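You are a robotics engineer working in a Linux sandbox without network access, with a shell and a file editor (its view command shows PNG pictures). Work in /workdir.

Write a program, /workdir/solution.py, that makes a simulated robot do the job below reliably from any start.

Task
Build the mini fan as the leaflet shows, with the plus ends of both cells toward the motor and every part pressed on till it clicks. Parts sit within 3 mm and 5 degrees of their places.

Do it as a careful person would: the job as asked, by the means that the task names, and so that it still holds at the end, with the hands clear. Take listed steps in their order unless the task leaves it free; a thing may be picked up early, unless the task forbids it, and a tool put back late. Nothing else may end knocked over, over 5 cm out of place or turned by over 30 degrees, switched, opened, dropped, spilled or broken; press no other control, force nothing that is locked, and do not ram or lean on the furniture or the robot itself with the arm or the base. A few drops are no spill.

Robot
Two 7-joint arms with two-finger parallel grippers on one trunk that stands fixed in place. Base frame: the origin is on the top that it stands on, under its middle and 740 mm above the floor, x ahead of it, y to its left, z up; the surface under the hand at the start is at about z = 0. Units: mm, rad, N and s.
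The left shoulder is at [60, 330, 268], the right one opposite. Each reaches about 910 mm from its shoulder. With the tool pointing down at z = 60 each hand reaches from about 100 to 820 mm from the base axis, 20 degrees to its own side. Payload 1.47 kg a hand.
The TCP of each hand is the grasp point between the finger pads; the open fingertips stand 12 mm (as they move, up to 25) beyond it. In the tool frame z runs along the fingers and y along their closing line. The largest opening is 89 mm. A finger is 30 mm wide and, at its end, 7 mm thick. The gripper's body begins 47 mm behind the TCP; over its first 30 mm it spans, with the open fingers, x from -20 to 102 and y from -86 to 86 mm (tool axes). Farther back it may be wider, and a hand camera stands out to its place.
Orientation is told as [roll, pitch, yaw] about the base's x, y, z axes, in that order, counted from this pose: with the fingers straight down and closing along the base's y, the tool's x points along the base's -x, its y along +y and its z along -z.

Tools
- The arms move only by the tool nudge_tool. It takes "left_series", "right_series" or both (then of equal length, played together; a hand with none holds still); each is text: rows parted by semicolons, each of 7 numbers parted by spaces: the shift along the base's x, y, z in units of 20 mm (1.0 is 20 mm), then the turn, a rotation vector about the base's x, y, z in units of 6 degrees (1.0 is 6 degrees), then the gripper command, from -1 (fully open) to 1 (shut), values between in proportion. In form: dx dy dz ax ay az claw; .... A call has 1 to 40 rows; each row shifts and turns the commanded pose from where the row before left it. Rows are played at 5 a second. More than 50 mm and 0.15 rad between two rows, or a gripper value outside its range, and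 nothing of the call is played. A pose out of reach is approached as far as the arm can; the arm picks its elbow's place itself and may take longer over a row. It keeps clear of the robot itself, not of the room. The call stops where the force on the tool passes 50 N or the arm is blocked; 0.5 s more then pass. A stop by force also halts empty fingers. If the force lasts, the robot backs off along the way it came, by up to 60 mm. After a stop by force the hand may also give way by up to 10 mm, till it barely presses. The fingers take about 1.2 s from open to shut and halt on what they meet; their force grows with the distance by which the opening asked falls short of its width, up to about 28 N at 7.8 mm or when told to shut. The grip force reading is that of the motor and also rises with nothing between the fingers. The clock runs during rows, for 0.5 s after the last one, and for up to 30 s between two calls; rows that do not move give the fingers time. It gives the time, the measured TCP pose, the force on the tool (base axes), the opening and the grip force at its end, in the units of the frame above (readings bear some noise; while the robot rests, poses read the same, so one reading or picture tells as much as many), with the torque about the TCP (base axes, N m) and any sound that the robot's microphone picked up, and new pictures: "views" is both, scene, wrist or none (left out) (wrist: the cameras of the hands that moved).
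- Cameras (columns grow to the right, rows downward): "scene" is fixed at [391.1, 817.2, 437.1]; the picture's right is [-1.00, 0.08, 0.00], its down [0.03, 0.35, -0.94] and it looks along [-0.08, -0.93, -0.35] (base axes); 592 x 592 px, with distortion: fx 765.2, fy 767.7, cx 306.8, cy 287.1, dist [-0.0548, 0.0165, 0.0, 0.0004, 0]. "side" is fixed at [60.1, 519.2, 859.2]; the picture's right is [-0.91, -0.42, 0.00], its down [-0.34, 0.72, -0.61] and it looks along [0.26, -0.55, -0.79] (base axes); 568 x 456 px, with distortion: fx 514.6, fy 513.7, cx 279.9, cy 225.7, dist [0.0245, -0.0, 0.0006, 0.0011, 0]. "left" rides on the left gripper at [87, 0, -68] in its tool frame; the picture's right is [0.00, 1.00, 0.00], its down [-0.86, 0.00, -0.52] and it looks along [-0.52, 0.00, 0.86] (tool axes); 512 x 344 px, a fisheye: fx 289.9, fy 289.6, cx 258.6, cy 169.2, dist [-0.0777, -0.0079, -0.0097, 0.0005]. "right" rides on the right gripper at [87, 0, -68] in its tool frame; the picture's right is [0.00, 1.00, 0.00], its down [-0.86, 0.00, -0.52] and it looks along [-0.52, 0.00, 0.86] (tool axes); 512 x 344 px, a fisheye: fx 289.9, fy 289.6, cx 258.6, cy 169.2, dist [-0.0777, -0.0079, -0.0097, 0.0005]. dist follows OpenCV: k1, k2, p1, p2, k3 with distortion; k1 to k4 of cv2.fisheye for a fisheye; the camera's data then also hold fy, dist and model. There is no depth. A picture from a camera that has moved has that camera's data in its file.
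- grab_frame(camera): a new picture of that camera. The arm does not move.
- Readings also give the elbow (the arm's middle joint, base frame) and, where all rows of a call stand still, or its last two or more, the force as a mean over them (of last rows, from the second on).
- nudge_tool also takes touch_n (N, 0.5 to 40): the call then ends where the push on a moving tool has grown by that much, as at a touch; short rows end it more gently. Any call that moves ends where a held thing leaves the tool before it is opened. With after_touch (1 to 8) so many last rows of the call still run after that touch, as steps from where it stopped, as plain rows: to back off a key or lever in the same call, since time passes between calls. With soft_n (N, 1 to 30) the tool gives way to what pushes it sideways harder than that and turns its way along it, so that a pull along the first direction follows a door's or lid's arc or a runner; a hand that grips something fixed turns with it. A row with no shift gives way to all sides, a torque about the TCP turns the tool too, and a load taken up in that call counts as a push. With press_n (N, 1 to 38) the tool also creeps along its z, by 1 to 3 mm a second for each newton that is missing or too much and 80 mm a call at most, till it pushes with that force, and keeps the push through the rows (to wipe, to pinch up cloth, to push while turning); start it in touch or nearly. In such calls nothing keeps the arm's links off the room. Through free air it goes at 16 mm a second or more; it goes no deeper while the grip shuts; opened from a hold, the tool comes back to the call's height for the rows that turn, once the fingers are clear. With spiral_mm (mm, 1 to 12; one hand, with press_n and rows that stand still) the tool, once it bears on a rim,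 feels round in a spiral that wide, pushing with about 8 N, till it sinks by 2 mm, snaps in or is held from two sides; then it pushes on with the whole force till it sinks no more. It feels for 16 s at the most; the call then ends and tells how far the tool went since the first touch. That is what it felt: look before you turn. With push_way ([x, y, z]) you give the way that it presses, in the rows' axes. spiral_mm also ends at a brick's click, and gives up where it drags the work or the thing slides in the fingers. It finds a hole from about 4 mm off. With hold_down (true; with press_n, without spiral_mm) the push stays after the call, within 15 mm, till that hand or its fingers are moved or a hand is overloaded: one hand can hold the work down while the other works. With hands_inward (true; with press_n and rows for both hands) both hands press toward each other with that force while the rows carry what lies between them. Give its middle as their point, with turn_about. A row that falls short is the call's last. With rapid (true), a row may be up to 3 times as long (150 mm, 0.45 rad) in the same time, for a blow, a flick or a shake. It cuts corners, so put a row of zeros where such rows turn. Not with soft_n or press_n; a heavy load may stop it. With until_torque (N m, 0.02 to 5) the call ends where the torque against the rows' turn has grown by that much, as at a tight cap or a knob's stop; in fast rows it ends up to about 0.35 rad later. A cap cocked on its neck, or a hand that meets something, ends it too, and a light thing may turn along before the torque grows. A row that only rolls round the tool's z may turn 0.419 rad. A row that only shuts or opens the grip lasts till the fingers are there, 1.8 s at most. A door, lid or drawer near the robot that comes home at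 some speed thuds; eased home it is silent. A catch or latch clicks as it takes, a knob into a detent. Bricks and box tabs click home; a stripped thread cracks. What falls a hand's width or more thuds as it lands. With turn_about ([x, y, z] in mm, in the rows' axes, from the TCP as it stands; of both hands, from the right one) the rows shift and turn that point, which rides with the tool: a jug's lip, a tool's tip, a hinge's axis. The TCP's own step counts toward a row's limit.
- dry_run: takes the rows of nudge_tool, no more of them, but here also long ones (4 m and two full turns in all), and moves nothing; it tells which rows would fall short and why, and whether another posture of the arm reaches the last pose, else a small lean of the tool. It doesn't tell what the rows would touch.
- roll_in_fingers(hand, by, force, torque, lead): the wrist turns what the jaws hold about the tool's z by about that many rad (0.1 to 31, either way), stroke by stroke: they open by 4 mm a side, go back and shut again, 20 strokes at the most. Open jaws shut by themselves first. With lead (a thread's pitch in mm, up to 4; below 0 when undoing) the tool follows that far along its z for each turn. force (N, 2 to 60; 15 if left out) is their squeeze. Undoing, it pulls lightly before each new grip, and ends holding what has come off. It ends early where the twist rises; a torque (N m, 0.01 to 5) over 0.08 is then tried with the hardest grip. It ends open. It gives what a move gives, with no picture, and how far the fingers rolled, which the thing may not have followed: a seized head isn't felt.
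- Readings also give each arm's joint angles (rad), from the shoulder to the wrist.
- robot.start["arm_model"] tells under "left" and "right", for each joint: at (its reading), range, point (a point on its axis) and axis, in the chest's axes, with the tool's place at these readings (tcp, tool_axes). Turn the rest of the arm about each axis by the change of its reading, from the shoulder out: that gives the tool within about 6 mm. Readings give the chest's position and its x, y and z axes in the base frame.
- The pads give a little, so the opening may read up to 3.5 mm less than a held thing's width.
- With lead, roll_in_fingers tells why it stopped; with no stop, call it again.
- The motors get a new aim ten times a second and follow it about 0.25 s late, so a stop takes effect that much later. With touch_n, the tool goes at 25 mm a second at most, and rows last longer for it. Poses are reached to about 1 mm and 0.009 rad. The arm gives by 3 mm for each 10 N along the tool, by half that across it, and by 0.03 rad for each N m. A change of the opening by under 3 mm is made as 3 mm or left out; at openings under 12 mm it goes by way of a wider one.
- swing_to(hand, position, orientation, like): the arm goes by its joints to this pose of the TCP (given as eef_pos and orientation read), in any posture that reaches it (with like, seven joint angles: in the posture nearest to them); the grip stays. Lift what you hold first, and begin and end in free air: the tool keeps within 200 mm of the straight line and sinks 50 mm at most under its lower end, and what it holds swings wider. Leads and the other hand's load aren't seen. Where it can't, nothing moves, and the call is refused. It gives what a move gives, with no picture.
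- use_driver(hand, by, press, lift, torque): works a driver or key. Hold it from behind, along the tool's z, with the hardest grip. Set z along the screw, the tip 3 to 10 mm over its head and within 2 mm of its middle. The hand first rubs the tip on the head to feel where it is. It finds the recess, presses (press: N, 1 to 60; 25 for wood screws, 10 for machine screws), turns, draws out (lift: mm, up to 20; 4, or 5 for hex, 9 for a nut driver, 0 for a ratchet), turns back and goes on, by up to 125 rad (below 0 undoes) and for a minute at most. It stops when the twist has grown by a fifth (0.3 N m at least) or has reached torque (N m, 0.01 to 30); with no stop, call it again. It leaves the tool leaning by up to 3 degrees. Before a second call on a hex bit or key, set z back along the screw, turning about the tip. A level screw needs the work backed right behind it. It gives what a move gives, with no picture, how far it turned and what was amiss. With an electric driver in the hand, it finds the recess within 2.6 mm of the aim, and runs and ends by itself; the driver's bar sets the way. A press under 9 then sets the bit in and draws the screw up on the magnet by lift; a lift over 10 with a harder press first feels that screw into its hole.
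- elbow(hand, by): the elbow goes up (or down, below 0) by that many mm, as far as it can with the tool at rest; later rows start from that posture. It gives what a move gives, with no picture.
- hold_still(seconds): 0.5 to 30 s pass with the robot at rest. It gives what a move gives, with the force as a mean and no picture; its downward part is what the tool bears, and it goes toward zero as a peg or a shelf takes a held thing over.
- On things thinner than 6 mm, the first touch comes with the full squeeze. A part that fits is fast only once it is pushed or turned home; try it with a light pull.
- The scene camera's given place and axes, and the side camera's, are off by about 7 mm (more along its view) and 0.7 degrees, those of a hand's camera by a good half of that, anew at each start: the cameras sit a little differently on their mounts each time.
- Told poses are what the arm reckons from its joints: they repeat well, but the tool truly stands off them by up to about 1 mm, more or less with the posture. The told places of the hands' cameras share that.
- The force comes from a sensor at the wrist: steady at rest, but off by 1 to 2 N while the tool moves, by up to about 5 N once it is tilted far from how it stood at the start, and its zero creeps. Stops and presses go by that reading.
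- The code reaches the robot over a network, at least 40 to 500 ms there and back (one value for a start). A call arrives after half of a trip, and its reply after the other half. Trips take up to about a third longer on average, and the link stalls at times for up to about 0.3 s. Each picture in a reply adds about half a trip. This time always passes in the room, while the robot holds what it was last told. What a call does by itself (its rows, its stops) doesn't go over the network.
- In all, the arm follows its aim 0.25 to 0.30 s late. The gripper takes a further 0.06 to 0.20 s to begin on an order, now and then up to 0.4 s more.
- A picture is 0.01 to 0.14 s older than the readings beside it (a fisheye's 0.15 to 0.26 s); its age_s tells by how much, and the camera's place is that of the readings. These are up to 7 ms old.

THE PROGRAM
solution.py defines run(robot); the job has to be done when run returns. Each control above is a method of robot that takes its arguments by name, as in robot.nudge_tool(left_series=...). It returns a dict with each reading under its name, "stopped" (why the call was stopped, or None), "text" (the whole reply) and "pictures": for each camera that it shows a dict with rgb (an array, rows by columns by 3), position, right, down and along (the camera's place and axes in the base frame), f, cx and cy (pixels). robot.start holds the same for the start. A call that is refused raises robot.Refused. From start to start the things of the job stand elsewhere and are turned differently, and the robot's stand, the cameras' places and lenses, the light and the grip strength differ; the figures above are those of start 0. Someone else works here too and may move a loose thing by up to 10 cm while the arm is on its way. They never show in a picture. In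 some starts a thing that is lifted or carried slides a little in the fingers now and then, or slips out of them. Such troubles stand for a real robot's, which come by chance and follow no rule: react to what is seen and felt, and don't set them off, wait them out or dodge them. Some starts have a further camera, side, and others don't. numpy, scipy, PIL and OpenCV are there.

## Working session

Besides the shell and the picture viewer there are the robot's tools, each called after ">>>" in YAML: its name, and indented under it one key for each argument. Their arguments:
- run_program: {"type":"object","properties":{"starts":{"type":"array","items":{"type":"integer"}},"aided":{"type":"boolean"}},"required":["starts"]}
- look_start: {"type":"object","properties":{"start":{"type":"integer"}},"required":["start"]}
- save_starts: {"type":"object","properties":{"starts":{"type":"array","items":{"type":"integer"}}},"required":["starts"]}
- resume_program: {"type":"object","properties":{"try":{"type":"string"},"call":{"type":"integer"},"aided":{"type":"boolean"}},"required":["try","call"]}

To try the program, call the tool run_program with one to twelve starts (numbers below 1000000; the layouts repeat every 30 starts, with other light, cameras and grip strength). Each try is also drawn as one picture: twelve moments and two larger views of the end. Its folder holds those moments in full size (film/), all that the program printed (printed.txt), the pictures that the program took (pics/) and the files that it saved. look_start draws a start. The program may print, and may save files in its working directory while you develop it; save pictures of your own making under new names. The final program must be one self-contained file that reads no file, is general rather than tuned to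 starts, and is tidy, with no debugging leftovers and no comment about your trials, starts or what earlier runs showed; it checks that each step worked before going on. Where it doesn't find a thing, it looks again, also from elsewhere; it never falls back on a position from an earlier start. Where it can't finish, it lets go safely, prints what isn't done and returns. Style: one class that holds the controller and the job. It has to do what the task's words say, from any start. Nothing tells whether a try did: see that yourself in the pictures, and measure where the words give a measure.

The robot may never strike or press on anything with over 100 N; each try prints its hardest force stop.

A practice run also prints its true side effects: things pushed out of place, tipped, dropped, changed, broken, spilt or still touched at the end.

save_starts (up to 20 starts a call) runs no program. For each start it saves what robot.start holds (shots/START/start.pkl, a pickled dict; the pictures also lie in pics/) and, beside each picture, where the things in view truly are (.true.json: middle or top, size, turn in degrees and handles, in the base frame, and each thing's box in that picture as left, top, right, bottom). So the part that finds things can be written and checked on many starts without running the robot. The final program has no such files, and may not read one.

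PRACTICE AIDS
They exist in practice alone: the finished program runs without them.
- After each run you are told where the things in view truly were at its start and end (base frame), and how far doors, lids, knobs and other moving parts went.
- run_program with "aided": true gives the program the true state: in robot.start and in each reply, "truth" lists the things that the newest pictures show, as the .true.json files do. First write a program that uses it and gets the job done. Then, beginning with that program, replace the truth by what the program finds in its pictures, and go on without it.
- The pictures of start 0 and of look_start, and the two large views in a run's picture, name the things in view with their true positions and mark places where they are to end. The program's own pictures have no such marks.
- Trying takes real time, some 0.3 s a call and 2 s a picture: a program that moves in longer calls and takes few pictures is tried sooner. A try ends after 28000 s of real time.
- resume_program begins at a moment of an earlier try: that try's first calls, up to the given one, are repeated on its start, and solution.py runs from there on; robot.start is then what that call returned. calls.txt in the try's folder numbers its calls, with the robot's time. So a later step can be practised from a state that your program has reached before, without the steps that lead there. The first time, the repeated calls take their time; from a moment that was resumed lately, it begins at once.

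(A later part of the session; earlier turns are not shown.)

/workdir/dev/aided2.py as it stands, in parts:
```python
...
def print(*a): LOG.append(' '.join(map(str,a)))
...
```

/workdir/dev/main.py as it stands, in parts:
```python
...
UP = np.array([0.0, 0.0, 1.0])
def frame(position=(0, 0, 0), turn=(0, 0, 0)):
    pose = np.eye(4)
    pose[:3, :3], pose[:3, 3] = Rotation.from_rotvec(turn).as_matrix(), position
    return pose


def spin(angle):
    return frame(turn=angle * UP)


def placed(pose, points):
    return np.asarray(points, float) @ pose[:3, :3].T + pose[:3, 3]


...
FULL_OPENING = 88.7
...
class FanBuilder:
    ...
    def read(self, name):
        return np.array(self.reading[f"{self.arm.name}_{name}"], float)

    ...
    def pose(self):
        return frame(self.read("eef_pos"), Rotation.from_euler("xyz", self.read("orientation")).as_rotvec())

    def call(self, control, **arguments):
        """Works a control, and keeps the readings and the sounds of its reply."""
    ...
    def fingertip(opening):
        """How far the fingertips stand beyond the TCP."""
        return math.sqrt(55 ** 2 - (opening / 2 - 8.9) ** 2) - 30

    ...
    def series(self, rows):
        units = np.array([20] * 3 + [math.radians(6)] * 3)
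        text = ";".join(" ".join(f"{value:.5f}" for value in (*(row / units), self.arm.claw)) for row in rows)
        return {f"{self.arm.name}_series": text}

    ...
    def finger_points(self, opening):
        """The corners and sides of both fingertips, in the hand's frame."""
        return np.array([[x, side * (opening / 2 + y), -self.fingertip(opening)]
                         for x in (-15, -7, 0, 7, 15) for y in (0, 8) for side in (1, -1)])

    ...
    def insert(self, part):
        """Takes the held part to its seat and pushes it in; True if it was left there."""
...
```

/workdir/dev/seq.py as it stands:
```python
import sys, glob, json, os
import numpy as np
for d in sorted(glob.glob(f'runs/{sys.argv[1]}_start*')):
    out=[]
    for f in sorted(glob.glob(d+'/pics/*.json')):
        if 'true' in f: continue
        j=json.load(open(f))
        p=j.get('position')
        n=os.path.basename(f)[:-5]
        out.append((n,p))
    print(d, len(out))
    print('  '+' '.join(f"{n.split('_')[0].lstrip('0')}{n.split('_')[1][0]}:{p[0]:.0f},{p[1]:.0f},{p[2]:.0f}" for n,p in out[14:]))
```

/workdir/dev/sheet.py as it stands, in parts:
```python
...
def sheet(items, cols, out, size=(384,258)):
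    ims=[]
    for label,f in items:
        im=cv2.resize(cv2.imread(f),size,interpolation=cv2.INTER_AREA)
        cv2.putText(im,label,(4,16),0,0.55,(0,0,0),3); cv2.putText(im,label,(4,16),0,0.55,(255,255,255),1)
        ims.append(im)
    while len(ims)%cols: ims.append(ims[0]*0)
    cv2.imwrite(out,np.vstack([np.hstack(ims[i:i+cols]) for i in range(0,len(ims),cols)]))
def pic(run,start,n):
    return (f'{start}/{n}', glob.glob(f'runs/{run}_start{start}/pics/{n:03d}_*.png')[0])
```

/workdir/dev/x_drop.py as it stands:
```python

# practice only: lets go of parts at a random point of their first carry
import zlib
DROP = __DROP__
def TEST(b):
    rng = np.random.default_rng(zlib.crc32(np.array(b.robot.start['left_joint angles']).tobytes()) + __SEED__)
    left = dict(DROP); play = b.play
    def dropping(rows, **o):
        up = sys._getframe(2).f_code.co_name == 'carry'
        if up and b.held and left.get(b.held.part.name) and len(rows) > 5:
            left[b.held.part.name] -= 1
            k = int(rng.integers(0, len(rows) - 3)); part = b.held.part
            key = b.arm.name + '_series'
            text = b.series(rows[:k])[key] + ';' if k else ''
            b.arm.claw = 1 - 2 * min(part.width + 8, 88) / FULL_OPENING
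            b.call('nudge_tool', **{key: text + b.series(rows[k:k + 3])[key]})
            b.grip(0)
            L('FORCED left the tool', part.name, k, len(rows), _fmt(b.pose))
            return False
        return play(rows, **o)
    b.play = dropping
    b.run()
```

View /workdir/runs/043_start138/film.png

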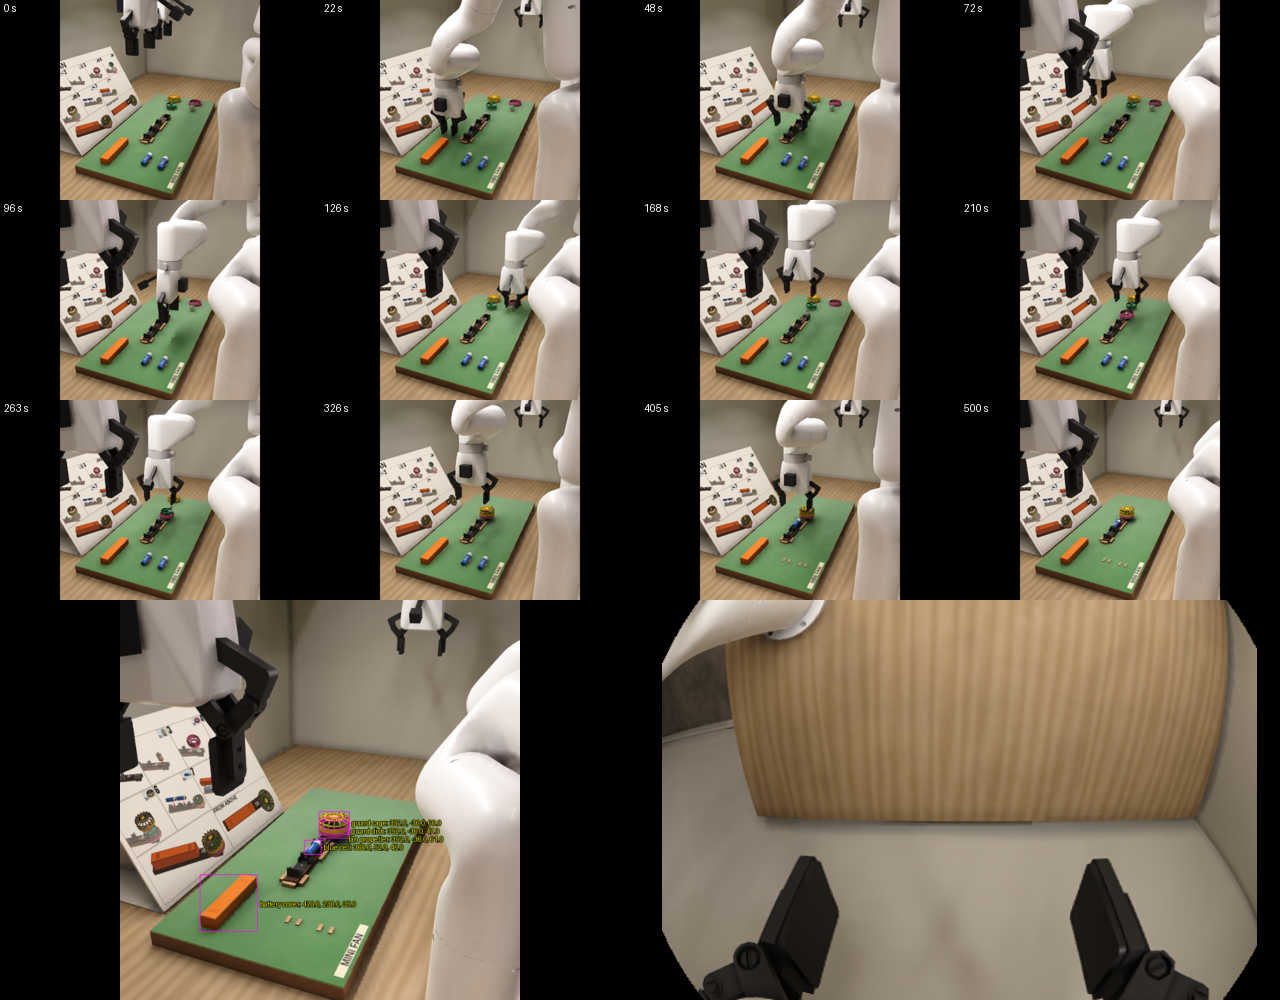

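```bash
cd /workdir && python dev/seq.py 043 | cut -c1-1500; cat runs/043_start138/calls.txt | sed -n '385,500p' | cut -c1-220
```

```text
runs/043_start136 72
  84r:359,128,188 88r:393,80,183 91r:431,78,140 95r:360,146,140 99r:289,79,140 102r:328,78,184 107r:281,-111,213 110r:281,-58,168 118r:279,-58,136 121r:279,-58,136 126r:352,50,170 153r:359,102,198 158r:288,-185,213 161r:286,-133,168 169r:285,-134,118 176r:183,-61,368 179r:274,-93,213 182r:273,-40,168 188r:275,-41,117 191r:275,-41,117 196r:350,51,163 210r:351,50,138 228r:359,103,198 233r:374,-106,213 236r:371,-54,168 242r:370,-54,128 246r:370,-54,128 250r:354,50,167 252r:354,50,167 275r:360,102,198 279r:387,-182,214 282r:386,-135,167 288r:385,-134,117 291r:385,-134,117 295r:353,50,168 297r:353,50,168 316r:359,102,199 324l:182,61,368 329l:359,-19,198 334l:292,211,213 337l:274,149,168 344l:264,146,122 347l:264,146,122 352l:360,-32,157 380l:359,-20,198 403l:358,-21,199 407l:315,212,213 410l:314,154,168 418l:314,146,122 421l:313,146,122 425l:360,22,157 451l:358,10,198 455l:421,174,213 458l:419,151,168 464l:419,146,124 467l:419,146,124 471l:359,-5,159 498l:359,-4,198
runs/043_start137 74
  86r:350,124,188 90r:392,86,182 93r:433,78,140 97r:360,145,140 101r:288,77,140 104r:328,79,183 109r:280,-112,213 112r:280,-57,168 118r:281,-58,135 122r:282,-58,135 126r:352,50,169 154r:361,102,198 159r:288,-186,213 162r:286,-132,168 169r:286,-133,116 176r:183,-60,367 179r:297,-94,213 182r:290,-32,168 188r:288,-33,116 191r:288,-33,116 195r:353,51,162 207r:352,50,137 226r:360,103,198 230r:372,-108,213 233r:371,-53,168 241r:369,-54,127 244r:369,-54,128 248r:353,50,165 250r:353,50,165 273r:360,103,198 277r:386,-184,213 281r:385,-134,167 286r:384,-133,115 289r:384,-133,115 293r:352,51,168 296r:352,51,168 316r:360,103,197 323l:184,61,368 329l:358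,-22,198 333l:314,211,213 336l:314,152,168 343l:313,145,121 347l:313,145,121 351l:360,-34,157 377l:359,-20,198 381l:316,208,212 387l:183,61,368 390l:291,205,212 393l:273,149,168 400l:263,145,121 403l:263,145,121 408l:360,23,156 433l:360,9,198 456l:360,11,199 460l:423,170,213 463l:419,149,168 468l:418,145,124 471l:419,145,124 475l:360,-5,159 509l:359,-5,197
runs/043_start138 73
  85r:359,124,188 89r:389,80,184 92r:430,79,140 96r:360,146,140 100r:289,79,141 103r:328,79,183 108r:282,-111,213 111r:281,-58,168 119r:281,-58,135 122r:281,-58,135 127r:352,51,170 158r:360,102,198 163r:287,-185,213 166r:285,-133,168 172r:285,-134,117 175r:285,-134,117 180r:353,50,162 189r:351,50,138 209r:360,103,198 213r:373,-106,214 217r:371,-56,169 222r:369,-54,128 225r:369,-54,128 230r:352,49,166 232r:352,49,166 258r:360,102,198 262r:388,-182,213 265r:385,-136,169 272r:384,-134,117 275r:384,-134,117 279r:352,49,169 281r:352,49,169 304r:360,102,198 311l:184,61,368 317l:361,-20,198 321l:316,214,213 324l:316,154,168 332l:316,146,121 335l:316,146,121 343l:184,61,368 347l:292,208,214 350l:276,150,168 356l:265,146,122 359l:266,146,122 364l:361,-32,157 389l:360,-21,198 409l:361,-21,198 413l:293,208,213 418l:184,61,368 422l:184,61,368 426l:184,221,367 431l:214,-79,368 435l:184,61,368 439l:183,222,368 443l:214,-79,367 447l:333,61,367 452l:417,62,368 455l:197,55,258 458l:197,55,214
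runs/043_start139 71
  85r:362,132,188 89r:396,79,183 92r:433,79,140 96r:362,147,140 100r:290,79,140 103r:329,80,184 108r:281,-111,213 111r:281,-58,168 119r:282,-58,136 122r:282,-58,135 127r:353,50,169 153r:362,103,198 157r:288,-185,213 161r:287,-132,169 168r:285,-133,116 172r:285,-133,117 176r:353,50,163 188r:352,51,137 207r:362,103,198 211r:374,-107,213 215r:372,-53,168 220r:370,-52,128 223r:370,-52,128 228r:353,52,166 230r:353,52,166 254r:362,104,198 259r:387,-184,213 262r:387,-133,168 267r:184,-59,368 271r:457,-117,213 274r:456,-66,168 279r:412,-78,118 282r:411,-78,117 287r:353,51,169 289r:353,51,169 311r:363,103,198 319l:184,58,368 324l:361,-24,198 328l:316,211,212 332l:316,149,169 337l:314,142,121 340l:314,142,122 344l:360,-38,156 371l:360,-25,198 375l:292,201,213 378l:273,146,168 384l:265,141,121 387l:264,141,121 392l:359,19,155 420l:360,7,198 441l:360,6,199 445l:422,167,213 448l:422,145,168 456l:420,142,124 459l:420,142,124 463l:360,-9,158 490l:360,-9,198
runs/043_start140 69
  89r:361,119,187 93r:390,76,184 96r:432,77,140 100r:361,145,140 104r:289,79,140 107r:330,79,183 112r:281,-113,213 115r:281,-58,169 123r:281,-58,135 127r:281,-58,135 131r:353,50,170 158r:361,102,198 163r:288,-185,213 166r:286,-133,168 172r:285,-134,117 175r:285,-134,117 180r:353,49,164 190r:353,50,138 208r:361,102,198 213r:372,-109,213 216r:370,-54,169 222r:371,-54,128 225r:371,-54,128 229r:353,50,168 231r:353,50,168 254r:360,102,198 258r:385,-186,213 262r:386,-135,168 267r:385,-134,117 270r:385,-134,118 275r:352,50,170 277r:352,50,170 299r:361,102,197 307l:183,60,368 312l:358,-22,197 316l:291,206,212 319l:273,148,168 325l:263,144,122 328l:263,143,122 332l:360,-35,156 357l:358,-22,198 361l:291,204,213 366l:182,60,367 369l:313,209,213 372l:313,151,167 378l:313,144,121 381l:313,144,122 385l:360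,20,157 410l:358,8,199 414l:418,172,213 418l:418,148,168 425l:417,144,124 428l:418,144,124 432l:359,-7,160 468l:359,-7,198
runs/043_start141 68
  85r:358,229,188 89r:394,180,183 92r:432,181,141 96r:361,247,140 100r:290,179,140 103r:329,181,183 108r:282,-11,214 111r:281,43,168 117r:282,43,135 120r:282,43,135 125r:352,151,169 152r:361,203,199 157r:286,-86,214 160r:287,-31,168 167r:286,-33,117 170r:286,-33,117 175r:352,150,163 188r:352,150,138 206r:360,202,198 211r:373,-6,213 214r:372,47,168 221r:371,47,128 225r:371,47,128 229r:352,149,165 231r:352,149,165 252r:361,203,198 256r:387,-85,213 259r:386,-32,168 267r:387,-32,116 270r:387,-32,116 274r:352,151,169 276r:352,151,169 297r:360,202,198 304l:183,58,368 310l:360,74,198 314l:316,312,213 317l:315,248,168 324l:314,240,121 328l:315,240,122 332l:360,61,157 361l:361,74,198 381l:361,75,198 386l:284,313,213 389l:294,248,168 396l:265,240,122 399l:264,241,122 403l:360,119,156 431l:360,105,198 435l:422,267,212 438l:420,245,168 445l:419,238,124 448l:420,239,124 453l:360,88,159 481l:360,90,197
runs/043_start142 69
  86r:359,122,189 90r:388,78,184 93r:431,79,140 97r:359,147,140 101r:289,79,140 104r:329,79,184 109r:280,-111,213 112r:280,-58,169 118r:281,-58,135 121r:281,-58,135 126r:352,50,170 152r:360,103,198 156r:287,-186,213 160r:284,-132,168 166r:285,-133,117 170r:285,-133,117 174r:352,51,163 184r:355,48,146 193r:354,49,167 205r:354,48,140 222r:360,102,199 227r:371,-106,212 230r:371,-54,169 237r:370,-52,127 241r:370,-52,127 245r:351,51,165 247r:351,51,165 270r:360,103,197 274r:386,-183,213 277r:386,-134,168 283r:384,-132,117 286r:384,-132,117 290r:351,52,168 292r:351,52,168 313r:359,103,197 320l:185,60,368 326l:361,-22,198 330l:293,206,212 333l:275,149,168 338l:266,145,122 341l:266,145,122 346l:360,-35,156 372l:360,-22,199 376l:320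,205,213 379l:318,152,168 386l:315,144,121 389l:315,144,121 393l:361,21,155 419l:362,9,198 423l:425,168,213 426l:423,148,168 433l:421,144,124 436l:421,144,124 440l:360,-6,159 466l:362,-7,197
runs/043_start143 105
  85r:354,128,188 89r:392,85,183 92r:432,80,140 96r:360,147,140 100r:289,81,139 103r:328,80,183 108r:280,-113,213 111r:282,-56,169 118r:282,-58,136 121r:282,-58,136 126r:353,51,170 152r:360,104,198 156r:288,-187,213 159r:286,-132,168 165r:184,-60,367 168r:308,-142,213 172r:307,-85,168 177r:304,-86,118 181r:304,-86,118 185r:352,51,163 197r:353,52,139 216r:359,103,196 220r:371,-110,213 223r:370,-52,168 229r:370,-52,128 232r:371,-52,128 236r:352,52,166 238r:352,52,166 263r:359,104,198 267r:385,-187,213 271r:386,-132,168 278r:387,-132,116 281r:387,-132,116 286r:352,52,167 288r:352,52,167 308r:360,104,198 316l:184,60,368 321l:362,-25,198 325l:293,205,214 328l:275,148,168 336l:266,143,122 339l:266,143,122 343l:361,-36,157 369l:361,-24,198 374l:318,208,213 377l:317,151,168 384l:317,142,122 387l:317,142,122 396l:184,60,368 399l:374,86,214 402l:358,30,168 408l:364,-12,107 411l:363,-13,107 419l:184,59,368 422l:375,85,213 425l:360,31,168 431l:365,-7,112 434l:364,-7,112 442l:184,59,368 445l:374,85,213 449l:360,31,169 456l:365,-11,108 459l:364,-11,108 467l:184,59,368 471l:375,85,213 474l:359,31,168 479l:365,-7,110 482l:364,-8,110 490l:184,60,367 494l:375,86,213 497l:360,31,168 504l:364,10,116 507l:364,10,116 515l:184,60,368 519l:375,86,214 522l:360,31,168 529l:362,10,117 532l:362,10,117 545l:184,59,368 548l:425,75,213 551l:425,20,168 558l:424,12,122 561l:424,12,122 565l:360,20,157 590l:361,7,198 594l:424,168,213 597l:422,148,169 605l:422,142,124 608l:421,143,124 612l:359,-7,158 646l:361,-
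runs/043_start144 71
  85r:358,232,188 89r:397,179,183 92r:434,179,140 96r:362,244,140 100r:290,179,139 103r:330,178,183 108r:281,-9,213 111r:282,43,168 117r:280,42,135 120r:279,41,135 125r:353,150,169 158r:362,202,198 163r:287,-82,213 166r:286,-32,168 174r:284,-33,116 177r:284,-33,116 182r:353,152,162 196r:350,150,142 220r:362,202,198 224r:373,-1,213 227r:371,46,168 233r:369,47,128 236r:369,47,128 241r:352,150,166 243r:352,150,166 266r:361,202,198 271r:387,-80,213 274r:386,-33,168 281r:384,-32,116 284r:383,-33,117 289r:352,150,168 291r:352,150,168 310r:363,202,197 318l:183,59,368 323l:361,76,198 327l:311,324,214 330l:316,248,168 336l:315,242,122 339l:315,242,122 343l:362,62,157 372l:361,75,198 393l:361,76,198 397l:318,309,213 402l:184,58,368 405l:284,315,213 408l:295,250,169 414l:265,242,122 417l:266,242,122 421l:361,119,156 447l:361,107,199 467l:360,106,197 471l:424,270,213 474l:421,247,168 480l:420,243,125 483l:420,242,125 487l:362,92,160 522l:361,92,199
runs/043_start145 68
  85r:356,25,187 89r:393,-20,182 92r:431,-21,139 96r:361,45,139 100r:288,-22,139 103r:329,-21,182 108r:292,-210,212 111r:280,-157,167 119r:276,-158,134 122r:276,-158,134 127r:352,-50,169 158r:360,2,198 163r:292,-286,212 166r:293,-232,167 174r:284,-234,116 177r:284,-234,116 182r:351,-51,161 191r:352,-51,136 210r:361,2,197 214r:372,-208,212 217r:370,-154,167 223r:370,-154,127 226r:370,-154,127 231r:352,-50,165 233r:352,-50,165 253r:360,2,197 258r:386,-283,212 261r:386,-235,168 268r:385,-234,116 272r:386,-234,116 276r:352,-50,168 278r:352,-50,168 300r:360,2,197 308l:183,62,368 313l:361,-120,198 318l:264,111,213 321l:266,54,168 326l:265,46,121 329l:265,46,121 334l:359,-131,156 364l:360,-119,198 385l:361,-119,198 389l:316,110,213 393l:314,55,168 400l:316,46,122 403l:316,47,122 407l:359,-74,157 435l:360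,-87,199 440l:421,74,213 443l:421,51,168 448l:420,47,125 451l:420,47,124 455l:360,-104,160 493l:360,-104,198
runs/043_start146 68
  87r:302,121,187 91r:340,82,184 94r:381,80,139 98r:309,145,140 102r:238,80,142 105r:278,79,182 110r:246,-100,213 113r:230,-56,168 119r:231,-58,135 122r:231,-58,135 127r:302,50,169 157r:309,103,198 162r:283,-171,213 165r:258,-118,168 173r:234,-133,117 176r:234,-133,117 181r:302,51,162 190r:301,51,138 208r:309,102,198 212r:320,-108,213 216r:320,-53,167 221r:321,-54,128 224r:321,-54,128 229r:301,50,166 231r:301,50,166 253r:310,103,198 258r:335,-185,213 261r:334,-133,168 266r:335,-133,117 269r:335,-133,117 274r:301,51,169 276r:301,51,169 297r:309,102,199 305l:184,61,368 310l:312,-22,199 314l:293,206,214 318l:276,151,169 323l:268,145,123 326l:268,145,123 330l:312,-35,158 359l:313,-22,199 379l:313,-22,198 383l:291,194,214 386l:264,127,169 394l:217,145,123 397l:217,145,123 401l:312,22,158 426l:312,9,198 430l:373,172,214 433l:373,150,169 439l:372,145,125 442l:373,145,124 446l:310,-6,160 475l:312,-7,198
runs/043_start147 74
  85r:362,125,188 89r:392,78,184 92r:432,79,140 96r:361,145,141 100r:289,79,141 103r:329,80,183 108r:280,-112,213 111r:282,-57,169 117r:281,-58,135 120r:281,-58,135 125r:353,50,170 151r:361,103,198 155r:288,-186,214 158r:285,-132,168 164r:286,-133,118 167r:286,-133,118 172r:352,51,163 186r:354,48,142 206r:358,102,198 210r:374,-108,213 213r:371,-53,169 221r:371,-53,128 224r:371,-53,129 229r:353,50,167 231r:353,51,167 251r:360,104,197 255r:386,-183,214 259r:386,-134,168 265r:385,-134,117 268r:385,-134,117 273r:352,51,169 275r:352,51,169 298r:360,104,198 306l:184,60,367 311l:362,-24,197 316l:317,211,212 319l:316,150,168 324l:317,143,122 327l:317,143,122 335l:184,60,367 338l:318,206,212 341l:317,150,168 348l:317,143,122 351l:316,143,122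 355l:362,-38,156 380l:362,-23,197 384l:318,206,213 390l:184,60,367 393l:292,202,213 396l:276,147,168 401l:266,143,121 404l:266,143,121 409l:361,20,156 431l:363,8,198 435l:424,168,213 438l:422,147,168 443l:422,143,124 446l:422,143,124 450l:361,-8,160 481l:362,-8,198
385 448.8 s swing_to
386 449.6 s nudge_tool
387 450.9 s hold_still
388 451.0 s grab_frame
389 453.3 s swing_to
390 455.0 s nudge_tool
391 456.1 s hold_still
392 456.2 s grab_frame
393 457.7 s swing_to
394 458.5 s nudge_tool
395 459.6 s hold_still
396 459.8 s grab_frame
397 462.5 s swing_to
398 464.2 s nudge_tool
399 465.3 s hold_still
400 465.4 s grab_frame
401 467.7 s swing_to
402 469.3 s nudge_tool
403 470.5 s hold_still
404 470.6 s grab_frame
405 475.2 s swing_to
406 476.1 s nudge_tool
407 477.2 s hold_still
408 477.4 s grab_frame
409 479.0 s swing_to
410 480.1 s hold_still
411 480.2 s grab_frame
412 481.8 s nudge_tool
413 482.9 s hold_still
414 483.0 s grab_frame
415 483.5 s dry_run
416 483.6 s dry_run
417 483.7 s dry_run
418 483.8 s dry_run
419 483.9 s dry_run
420 484.0 s dry_run
421 484.2 s dry_run
422 484.3 s dry_run
423 484.4 s dry_run
424 484.5 s dry_run
425 484.6 s dry_run
426 484.8 s dry_run
427 484.9 s dry_run
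428 485.0 s dry_run
429 485.1 s dry_run
430 485.3 s dry_run
431 485.4 s dry_run
432 485.5 s dry_run
433 485.6 s dry_run
434 485.8 s dry_run
435 485.9 s dry_run
436 486.1 s dry_run
437 486.2 s dry_run
438 486.3 s dry_run
439 486.5 s dry_run
440 486.7 s dry_run
441 486.8 s dry_run
442 486.9 s dry_run
443 487.0 s dry_run
444 487.1 s dry_run
445 487.3 s dry_run
446 487.4 s dry_run
447 487.5 s dry_run
448 487.7 s dry_run
449 487.8 s dry_run
450 487.9 s dry_run
451 488.1 s dry_run
452 488.2 s dry_run
453 488.3 s dry_run
454 488.4 s dry_run
455 488.5 s dry_run
456 488.7 s dry_run
457 488.8 s dry_run
458 488.9 s dry_run
459 489.0 s dry_run
460 489.2 s dry_run
461 489.3 s dry_run
462 489.4 s dry_run
463 489.6 s dry_run
464 489.7 s dry_run
465 489.8 s dry_run
466 489.9 s dry_run
467 490.1 s dry_run
468 490.2 s dry_run
469 490.3 s dry_run
470 490.4 s dry_run
471 490.6 s dry_run
472 490.7 s dry_run
473 490.8 s dry_run
474 490.9 s dry_run
475 491.0 s dry_run
476 491.2 s dry_run
477 491.3 s dry_run
478 491.4 s dry_run
479 491.6 s dry_run
480 491.7 s dry_run
481 491.8 s dry_run
482 491.9 s dry_run
483 492.0 s dry_run
484 492.1 s dry_run
485 492.3 s dry_run
486 492.4 s dry_run
487 492.5 s dry_run
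488 492.6 s dry_run
489 492.7 s dry_run
490 492.8 s dry_run
491 493.0 s dry_run
492 493.1 s dry_run
493 493.2 s dry_run
494 493.4 s dry_run
495 495.4 s nudge_tool
496 499.9 s swing_to
```

```bash
cd /workdir && cat dev/sheet.py && python - <<'E'
import sys; sys.path.insert(0,'dev')
from sheet import *
it=[pic('043',138,n) for n in (324,332,335,343,431,455,458,452)]
sheet(it,3,'m1.png',(512,344))
it=[pic('043',143,n) for n in (387,396,399,402,408,411,425,431,434,456,504,507)]
sheet(it,3,'m2.png',(512,344))
E
```

```text
import sys, glob, cv2, numpy as np
def sheet(items, cols, out, size=(384,258)):
    ims=[]
    for label,f in items:
        im=cv2.resize(cv2.imread(f),size,interpolation=cv2.INTER_AREA)
        cv2.putText(im,label,(4,16),0,0.55,(0,0,0),3); cv2.putText(im,label,(4,16),0,0.55,(255,255,255),1)
        ims.append(im)
    while len(ims)%cols: ims.append(ims[0]*0)
    cv2.imwrite(out,np.vstack([np.hstack(ims[i:i+cols]) for i in range(0,len(ims),cols)]))
def pic(run,start,n):
    return (f'{start}/{n}', glob.glob(f'runs/{run}_start{start}/pics/{n:03d}_*.png')[0])
```

```bash
cd /workdir && cat dev/x_rear.py; cat dev/mk.sh; cat dev/drop.sh; ls dev; ls runs | tail -30
```

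```text
# practice only: lays a cell on the table behind the shoulders, then fits it
import zlib
def TEST(b):
    seed = zlib.crc32(np.array(b.robot.start['left_joint angles']).tobytes())
    rng = np.random.default_rng(seed + __SEED__); build = b.build_in
    find = b.find
    def refind(part):
        b.attempt = max(b.attempt, 1)
        return find(part)
    def spoiled(part):
        b.attempt = 0
        if part is PARTS[4]: return build(part)
        if part is not PARTS[5]:
            if len(b.done) > 5: raise RuntimeError('end of test')
            return b.done.append(part)
        for _ in range(3):
            lie, pose = b.find(part)
            if b.pick(part, pose) and b.rise(60) and b.holding(): break
            b.attempt += 1
        xy = np.array([rng.uniform(-75, 25), rng.choice([130, 180, 230])]); print('REAR', xy.round()); L('REAR', xy)
        pose = frame([*xy, b.arm.floor - 25 + 7.5], (-math.pi / 2 + rng.uniform(-.2, .2)) * UP)
        b.move(b.stand([150, 150], 110, math.pi / 2))
        options = [g for g in b.grasps(part, pose) if g.plain and g.opening > 30]
        for g in options:
            if b.in_reach(g.hand @ frame(90 * UP), g.hand): break
        else: raise RuntimeError('cannot lay it there')
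        b.move(g.hand @ frame(90 * UP)); b.land(g.hand); b.let_go(60); b.rise(120)
        b.move(b.stand([250, 150], 135, math.pi / 2))
        L('SPOILED'); b.find = refind; build(part)
    b.build_in = spoiled
    b.run()
#!/bin/sh
cd /workdir; cat dev/main.py dev/wrap.py "$@" > solution.py; python -m py_compile solution.py && wc -l solution.py
#!/bin/sh
# drop.sh "{'dish':1}" seed
cd /workdir; sed -e "s/__DROP__/$1/; s/__SEED__/$2/" dev/x_drop.py > /tmp/x.py; dev/mk.sh /tmp/x.py
aided1.py
aided2.py
base.py
data.py
dm.py
drop.sh
ed.py
geo.py
kin.py
l2.sh
lg.sh
light.sh
main.py
main_v036.py
main_v039.py
main_v1.py
main_v2.py
mk.sh
mont.py
p.sh
rear.py
seq.py
sheet.py
sm.py
spk.py
spk2.py
spk3.py
v1.py
vis.py
wrap.py
x_cage.py
x_drop.py
x_flip.py
x_lie.py
x_light.py
x_rear.py
x_roll.py
x_state.py
x_t.py
x_twist.py
x_yaw.py
039_start133
039_start134
039_start135
040_start101
040_start102
040_start119
040_start127
040_start130
040_start132
041_start101
041_start102
041_start119
041_start127
041_start130
041_start132
042_start101
042_start102
042_start127
043_start136
043_start137
043_start138
043_start139
043_start140
043_start141
043_start142
043_start143
043_start144
043_start145
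043_start146
043_start147
```

View /workdir/m1.png

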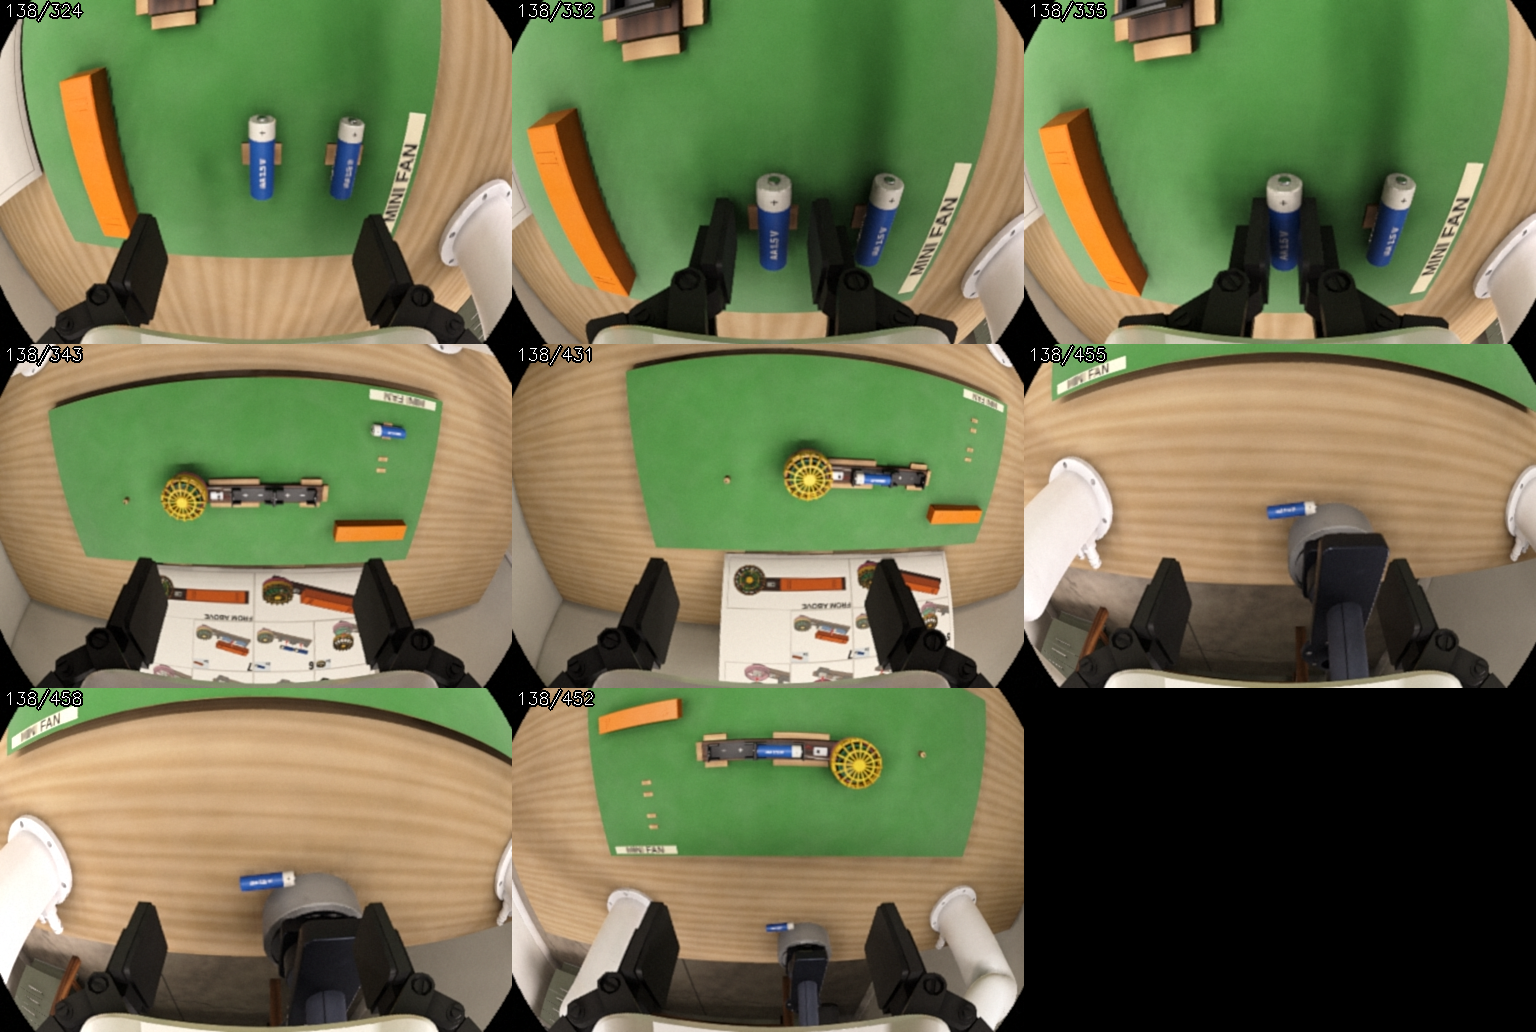

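View /workdir/m2.png

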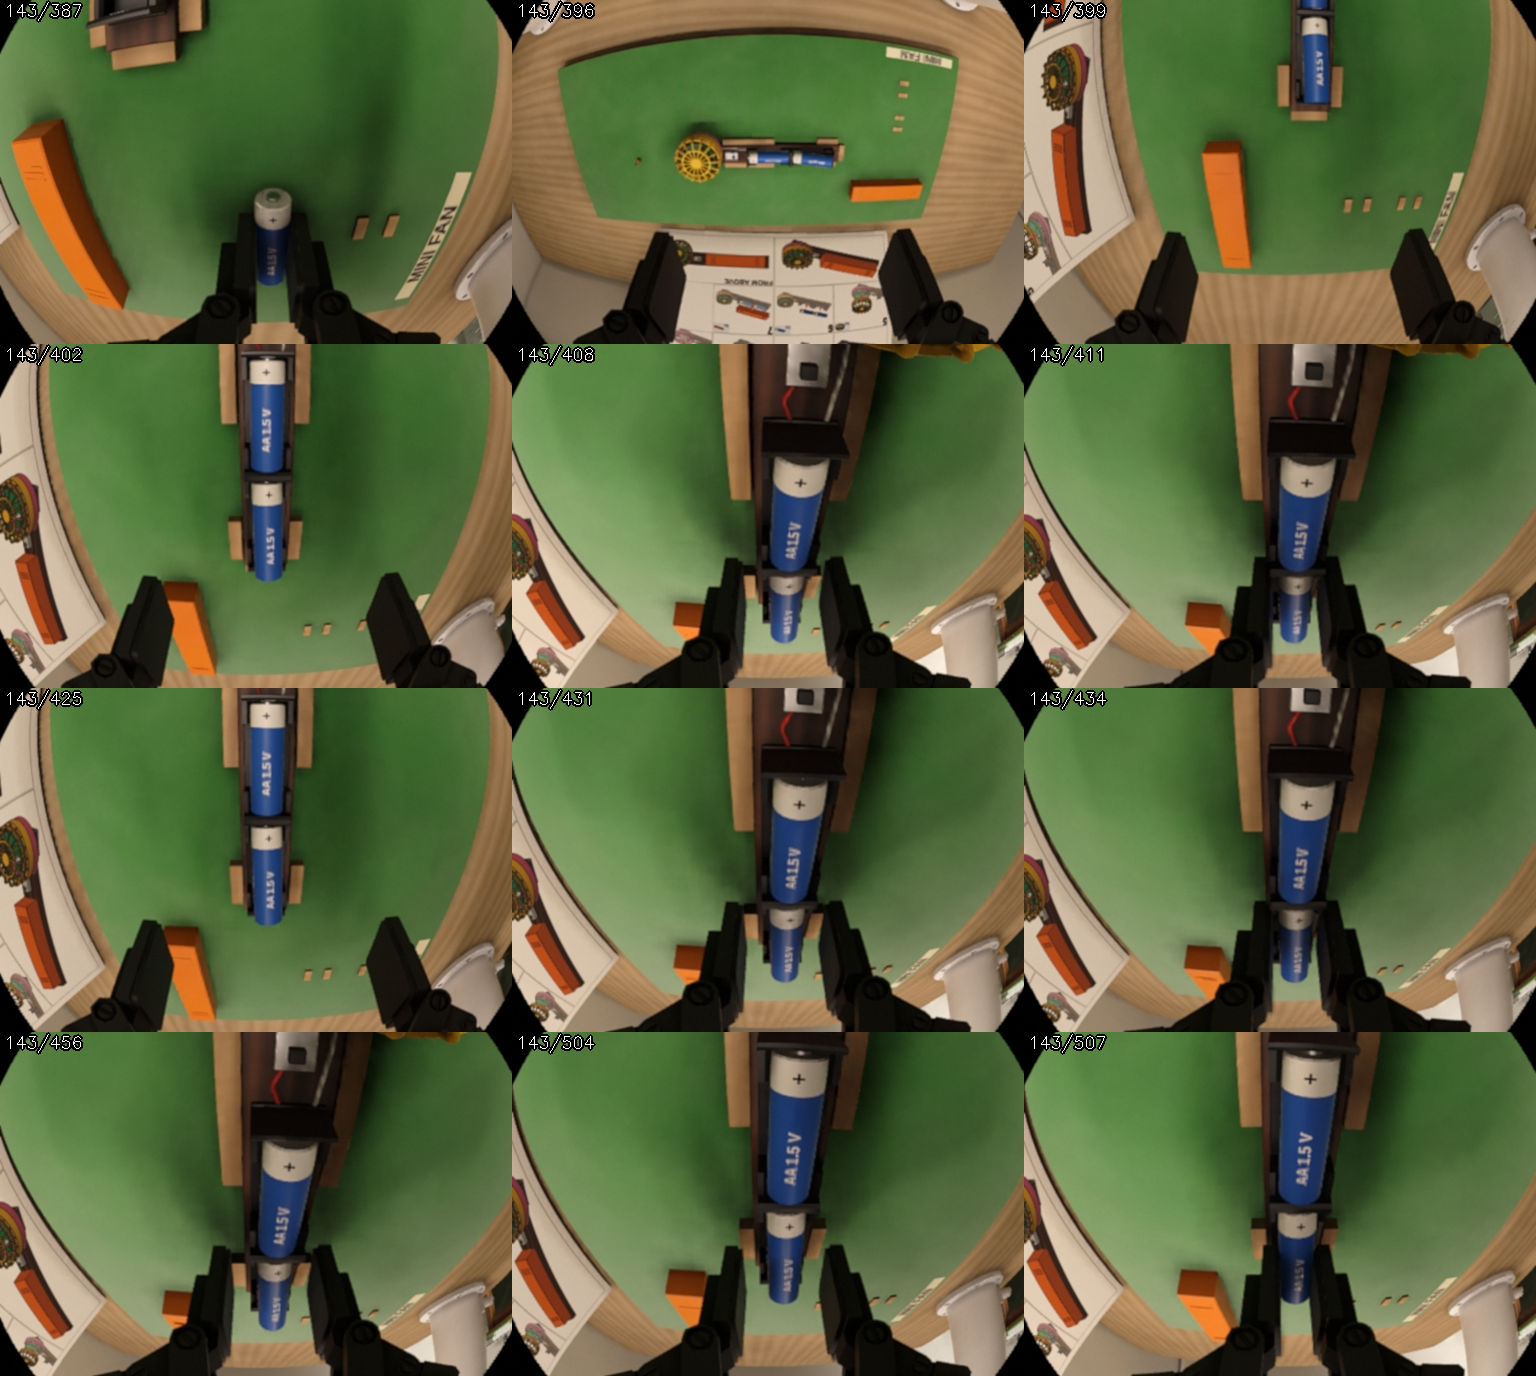

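```bash
cd /workdir && cp dev/main.py dev/main_v043.py && cat dev/wrap.py && cat > /tmp/x_post.py <<'E'

def run(robot):
    b = FanBuilder(robot)
    b.arm = b.arms[0]
    print(b.pose.round(2), b.read('joint angles'))
    def dry(*poses):
        rows = [row for start, end in zip((b.pose, *poses), poses) for row in b.rows(start, end, 60, 0.6)]
        return b.call("dry_run", **b.series(rows))["text"]
    cell = frame([45, 46, 7], math.radians(-82) * UP)
    shown = 0
    for turn, width in ((270, 50), (0, 14), (180, 14)):
        for aside in (-12, 0, 12):
            out = []
            for lean in (0, 0.1, 0.2, 0.3, 0.45, 0.6, 0.8):
                pinch = cell @ spin(math.radians(turn)) @ frame([aside, 0, -0.5])
                hand = frame(pinch[:3, 3], cell[:3, 0] * -lean) @ frame(-pinch[:3, 3]) @ pinch @ frame((b.fingertip(width) - 3) * UP)
                low = placed(hand, b.finger_points(width + 4))[:, 2].min()
                hand = frame(max(1 - low, 0) * UP) @ hand
                b.arm.claw = 1 - 2 * (width + 9) / FULL_OPENING
                t = dry(hand @ frame(45 * UP), hand)
                out.append('X' if 'fall short' in t else 'ok')
                if lean in (0, 0.3): print('   ', hand[:3, 3].round(), hand[:3, 2].round(2), t.replace('\n', ' | ')[:420])
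            print(turn, aside, out)
E
cat dev/main.py /tmp/x_post.py > solution.py
```

```text
# ======== development harness (not part of the final program) ========
import pickle, traceback, sys, time
_LOG = open('log.txt', 'w'); _PICS = []; _B = []
def L(*a):
    t = _B[0].reading.get('time_s') if _B else ''
    print(t, *a, file=_LOG, flush=True)
def _fmt(x):
    if isinstance(x, np.ndarray) and x.shape == (4, 4):
        return 'P(%.1f,%.1f,%.1f|%.1f,%.1f,%.1f)' % (*x[:3, 3], *Rotation.from_matrix(x[:3, :3]).as_euler('xyz', degrees=True))
    if isinstance(x, np.ndarray): return str(x.round(2).tolist()) if x.size < 30 else 'arr'
    if isinstance(x, (float, np.floating)): return '%.2f' % x
    if isinstance(x, Record): return (getattr(x, 'name', '') + ('~%d' % x.width if hasattr(x, 'upright') else '')) or ('blob' + str(x.xy.round().tolist()) + '%.0fx%.0f' % (x.length, x.breadth) if hasattr(x, 'xy') else 'view')
    if isinstance(x, (list, tuple)): return '[' + ','.join(map(_fmt, x[:6])) + ']'
    return str(x)
class _Proxy:
    def __init__(s, r): s.r = r; s.start = r.start; s.Refused = r.Refused
    def __getattr__(s, n):
        def f(**k):
            try: rep = getattr(s.r, n)(**k)
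            except s.r.Refused as e: L('REFUSED', n, str(e)[:300]); raise
            for l in rep['text'].split('\n'):
                if l.startswith('heard') or 'stopped' in l or 'out of reach' in l or 'fall short' in l: L('   !!', n, l[:260])
            if n == 'swing_to': L('   swing', k['hand'], _B[0].reading[k['hand'] + '_joint angles'], '->', rep[k['hand'] + '_joint angles'], rep[k['hand'] + '_eef_pos'])
            if n == 'grab_frame':
                b = _B[0]; tag = '%d_%s' % (len(b.done), sys._getframe(3).f_code.co_name)
                _PICS.append(dict(tag=tag, hand=k['camera'], pic=rep['pictures'][k['camera']], truth=rep.get('truth'), mount=b.arm.mount.copy(), floor=b.arm.floor, stick=b.arm.stick,
                                  state={a: v for a, v in b.reading.items() if a not in ('pictures', 'truth')}))
                nm = PARTS[min(len(b.done), 6)].name.split()[-1]
                L('   pic', len(_PICS) - 1, tag, [(t['centre'], t['yaw'], t['tilt'], t['foot_top_z'][0]) for t in rep.get('truth') or [] if nm in t['name']])
            if n == 'nudge_tool' and sys._getframe(4).f_code.co_name == 'push':
                fr = sys._getframe(4).f_locals; h = _B[0].arm.name
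                off = np.array(rep[h + '_eef_pos']) - fr['home'][:3, 3]; F = np.array(rep[h + '_contact_force']) - fr['idle']
                _STEPS.append('%.1f:%.0f' % (off[2], F[2]) + ('(%.1f,%.1f|%.0f,%.0f|%.2f,%.2f)' % (*off[:2], *F[:2], *rep[h + '_ft_torque'][:2]) if np.linalg.norm(F) > 1.5 else ''))
            return rep
        return f
_STEPS = []
def _trace(name, extra=None):
    g = getattr(FanBuilder, name)
    def f(self, *a, **k):
        r = g(self, *a, **k)
        if (name != 'fit' or sys._getframe(1).f_code.co_name not in ('<genexpr>', 'match', 'settle')) and (name != 'land' or not r):
            L(name, ' '.join(map(_fmt, a)) if name != 'adjust' else len(a[0]), '=>', _fmt(r), extra(self) if extra else '')
        return r
    setattr(FanBuilder, name, f)
def _steps(s):
    t = ' '.join(_STEPS); _STEPS.clear(); return t
for _n in ('sight_stick', 'sight', 'locate', 'fit', 'insert', 'set_down', 'press', 'build_in', 'sits', 'match', 'hollow', 'turn_over', 'land'): _trace(_n)
_trace('push', _steps)
_trace('adjust', lambda s: _fmt(s.arm.stick) + ' ' + str(np.r_[s.arm.mount[:3], np.degrees(s.arm.mount[3:])].round(2).tolist()))
_trace('feel_board', lambda s: '%.2f' % s.arm.floor)
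for _n in ('pick', 'check_hold'): _trace(_n, lambda s: _fmt(s.held.pose) + ' ' + _fmt(s.pose) + ' w%.1f %s' % (s.read('opening'), s.held.grasp.plain) if s.held else 'EMPTY')
_push = FanBuilder.push; _N = {}
def _limited(self, part, *a, **k):
    _N[part.name] = _N.get(part.name, 0) + 1
    if _N[part.name] > 18 or self.attempt > 7: raise RuntimeError('practice limit')
    return _push(self, part, *a, **k)
FanBuilder.push = _limited
def run(robot):
    b = FanBuilder(_Proxy(robot)); _B.append(b)
    try: TEST(b) if 'TEST' in globals() else b.run()
    except Exception: L(traceback.format_exc()); print('CRASH', traceback.format_exc()[-600:])
    finally:
        L('END done', len(b.done)); pickle.dump(_PICS, open('data.pkl', 'wb'))
```

>>> resume_program:
  try: "043_start138"
  call: 413

```text
start 138: the program ran to its end; ended at 491 s after 63 calls; force stops 0; side effects: none; picture: runs/044_start138/film.png
truly, at the start (base frame, mm): fan motor middle [280.0, -145.0, 42.0], turned -90.0 degrees; guard dish middle [285.0, -220.0, 31.0], turned -90.0 degrees; fan propeller middle [370.0, -140.0, 41.0], turned -90.0 degrees; guard cage middle [385.0, -220.0, 36.0], turned -90.0 degrees; blue cell middle [265.0, 230.0, 32.0], turned -90.0 degrees; blue cell middle [315.0, 230.0, 32.0], turned -90.0 degrees; battery cover middle [420.0, 230.0, 35.0], turned -90.0 degrees; fan stick middle [357.0, 45.0, 38.0], turned -90.0 degrees; mini fan board middle [350.0, 25.0, 21.0], turned -90.0 degrees; mini fan leaflet middle [617.0, 49.0, 133.0], turned -91.0 degrees
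truly, at the end (base frame, mm): fan motor middle [352.0, -36.0, 45.0], turned -90.0 degrees; guard dish middle [352.0, -36.0, 47.0], turned -90.0 degrees; fan propeller middle [352.0, -36.0, 61.0], turned -90.0 degrees; guard cage middle [352.0, -36.0, 60.0], turned -90.0 degrees; blue cell middle [360.0, 52.0, 45.0], turned -90.0 degrees; blue cell middle [45.0, 46.0, 7.0], turned -82.0 degrees; battery cover middle [420.0, 230.0, 35.0], turned -90.0 degrees; fan stick middle [357.0, 46.0, 38.0], turned -90.0 degrees; mini fan board middle [350.0, 25.0, 21.0], turned -90.0 degrees
row 5 (row 5: the arm would meet the robot's body; short by 20.0 mm and 0.0 rad; no clear posture reaches the last pose from here; it does with the tool turned by [-0.07, 0.524, 0.0] rad about the base axes)
0 -12 ['X', 'X', 'X', 'X', 'X', 'X', 'ok']
    [45. 46. 28.] [0. 0. 1.] left hand would fall short: row 3, 4 (row 3: the arm would meet the robot's body; short by 10.0 mm and 0.175 rad; no clear posture reaches the last pose from here)
    [51. 47. 30.] [0.29 0.04 0.96] left hand would fall short: row 4, 5 (row 4: the arm would meet the robot's body; short by 3.0 mm and 0.07 rad; no clear posture reaches the last pose from here)
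0 0 ['X', 'X', 'X', 'X', 'X', 'X', 'ok']
    [47. 34. 28.] [0. 0. 1.] left hand would fall short: row 3, 4 (row 3: the arm would meet the robot's body; short by 19.0 mm and 0.332 rad; no clear posture reaches the last pose from here)
    [53. 35. 30.] [0.29 0.04 0.96] left hand would fall short: row 4, 5 (row 4: the arm would meet the robot's body; short by 11.0 mm and 0.227 rad; no clear posture reaches the last pose from here)
0 12 ['X', 'X', 'X', 'X', 'X', 'X', 'X']
    [47. 34. 28.] [0. 0. 1.] left hand would fall short: row 2, 3, 4 (row 2: the arm would meet the robot's body; short by 10.0 mm and 0.14 rad; no clear posture reaches the last pose from here)
    [53. 35. 30.] [0.29 0.04 0.96] left hand would fall short: row 3, 4 (row 3: the arm would meet the robot's body; short by 21.0 mm and 0.349 rad; no clear posture reaches the last pose from here)
180 -12 ['X', 'X', 'X', 'X', 'X', 'X', 'X']
    [45. 46. 28.] [0. 0. 1.] left hand would fall short: row 2, 3, 4 (row 2: the arm would meet the robot's body; short by 8.0 mm and 0.105 rad; no clear posture reaches the last pose from here)
    [51. 47. 30.] [0.29 0.04 0.96] left hand would fall short: row 3, 4 (row 3: the arm would meet the robot's body; short by 15.0 mm and 0.262 rad; no clear posture reaches the last pose from here)
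180 0 ['X', 'X', 'X', 'X', 'X', 'X', 'ok']
    [43. 58. 28.] [0. 0. 1.] left hand would fall short: row 2, 3, 4 (row 2: the arm would meet the robot's body; short by 7.0 mm and 0.105 rad; no clear posture reaches the last pose from here)
    [50. 59. 30.] [0.29 0.04 0.96] left hand would fall short: row 4 (row 4: the arm would meet the robot's body; short by 20.0 mm and 0.0 rad; no clear posture reaches the last pose from here; it does with the tool turned by [-0.07, 0.524, 0.0] rad about the base axes)
180 12 ['X', 'X', 'X', 'X', 'X', 'X', 'ok']
```

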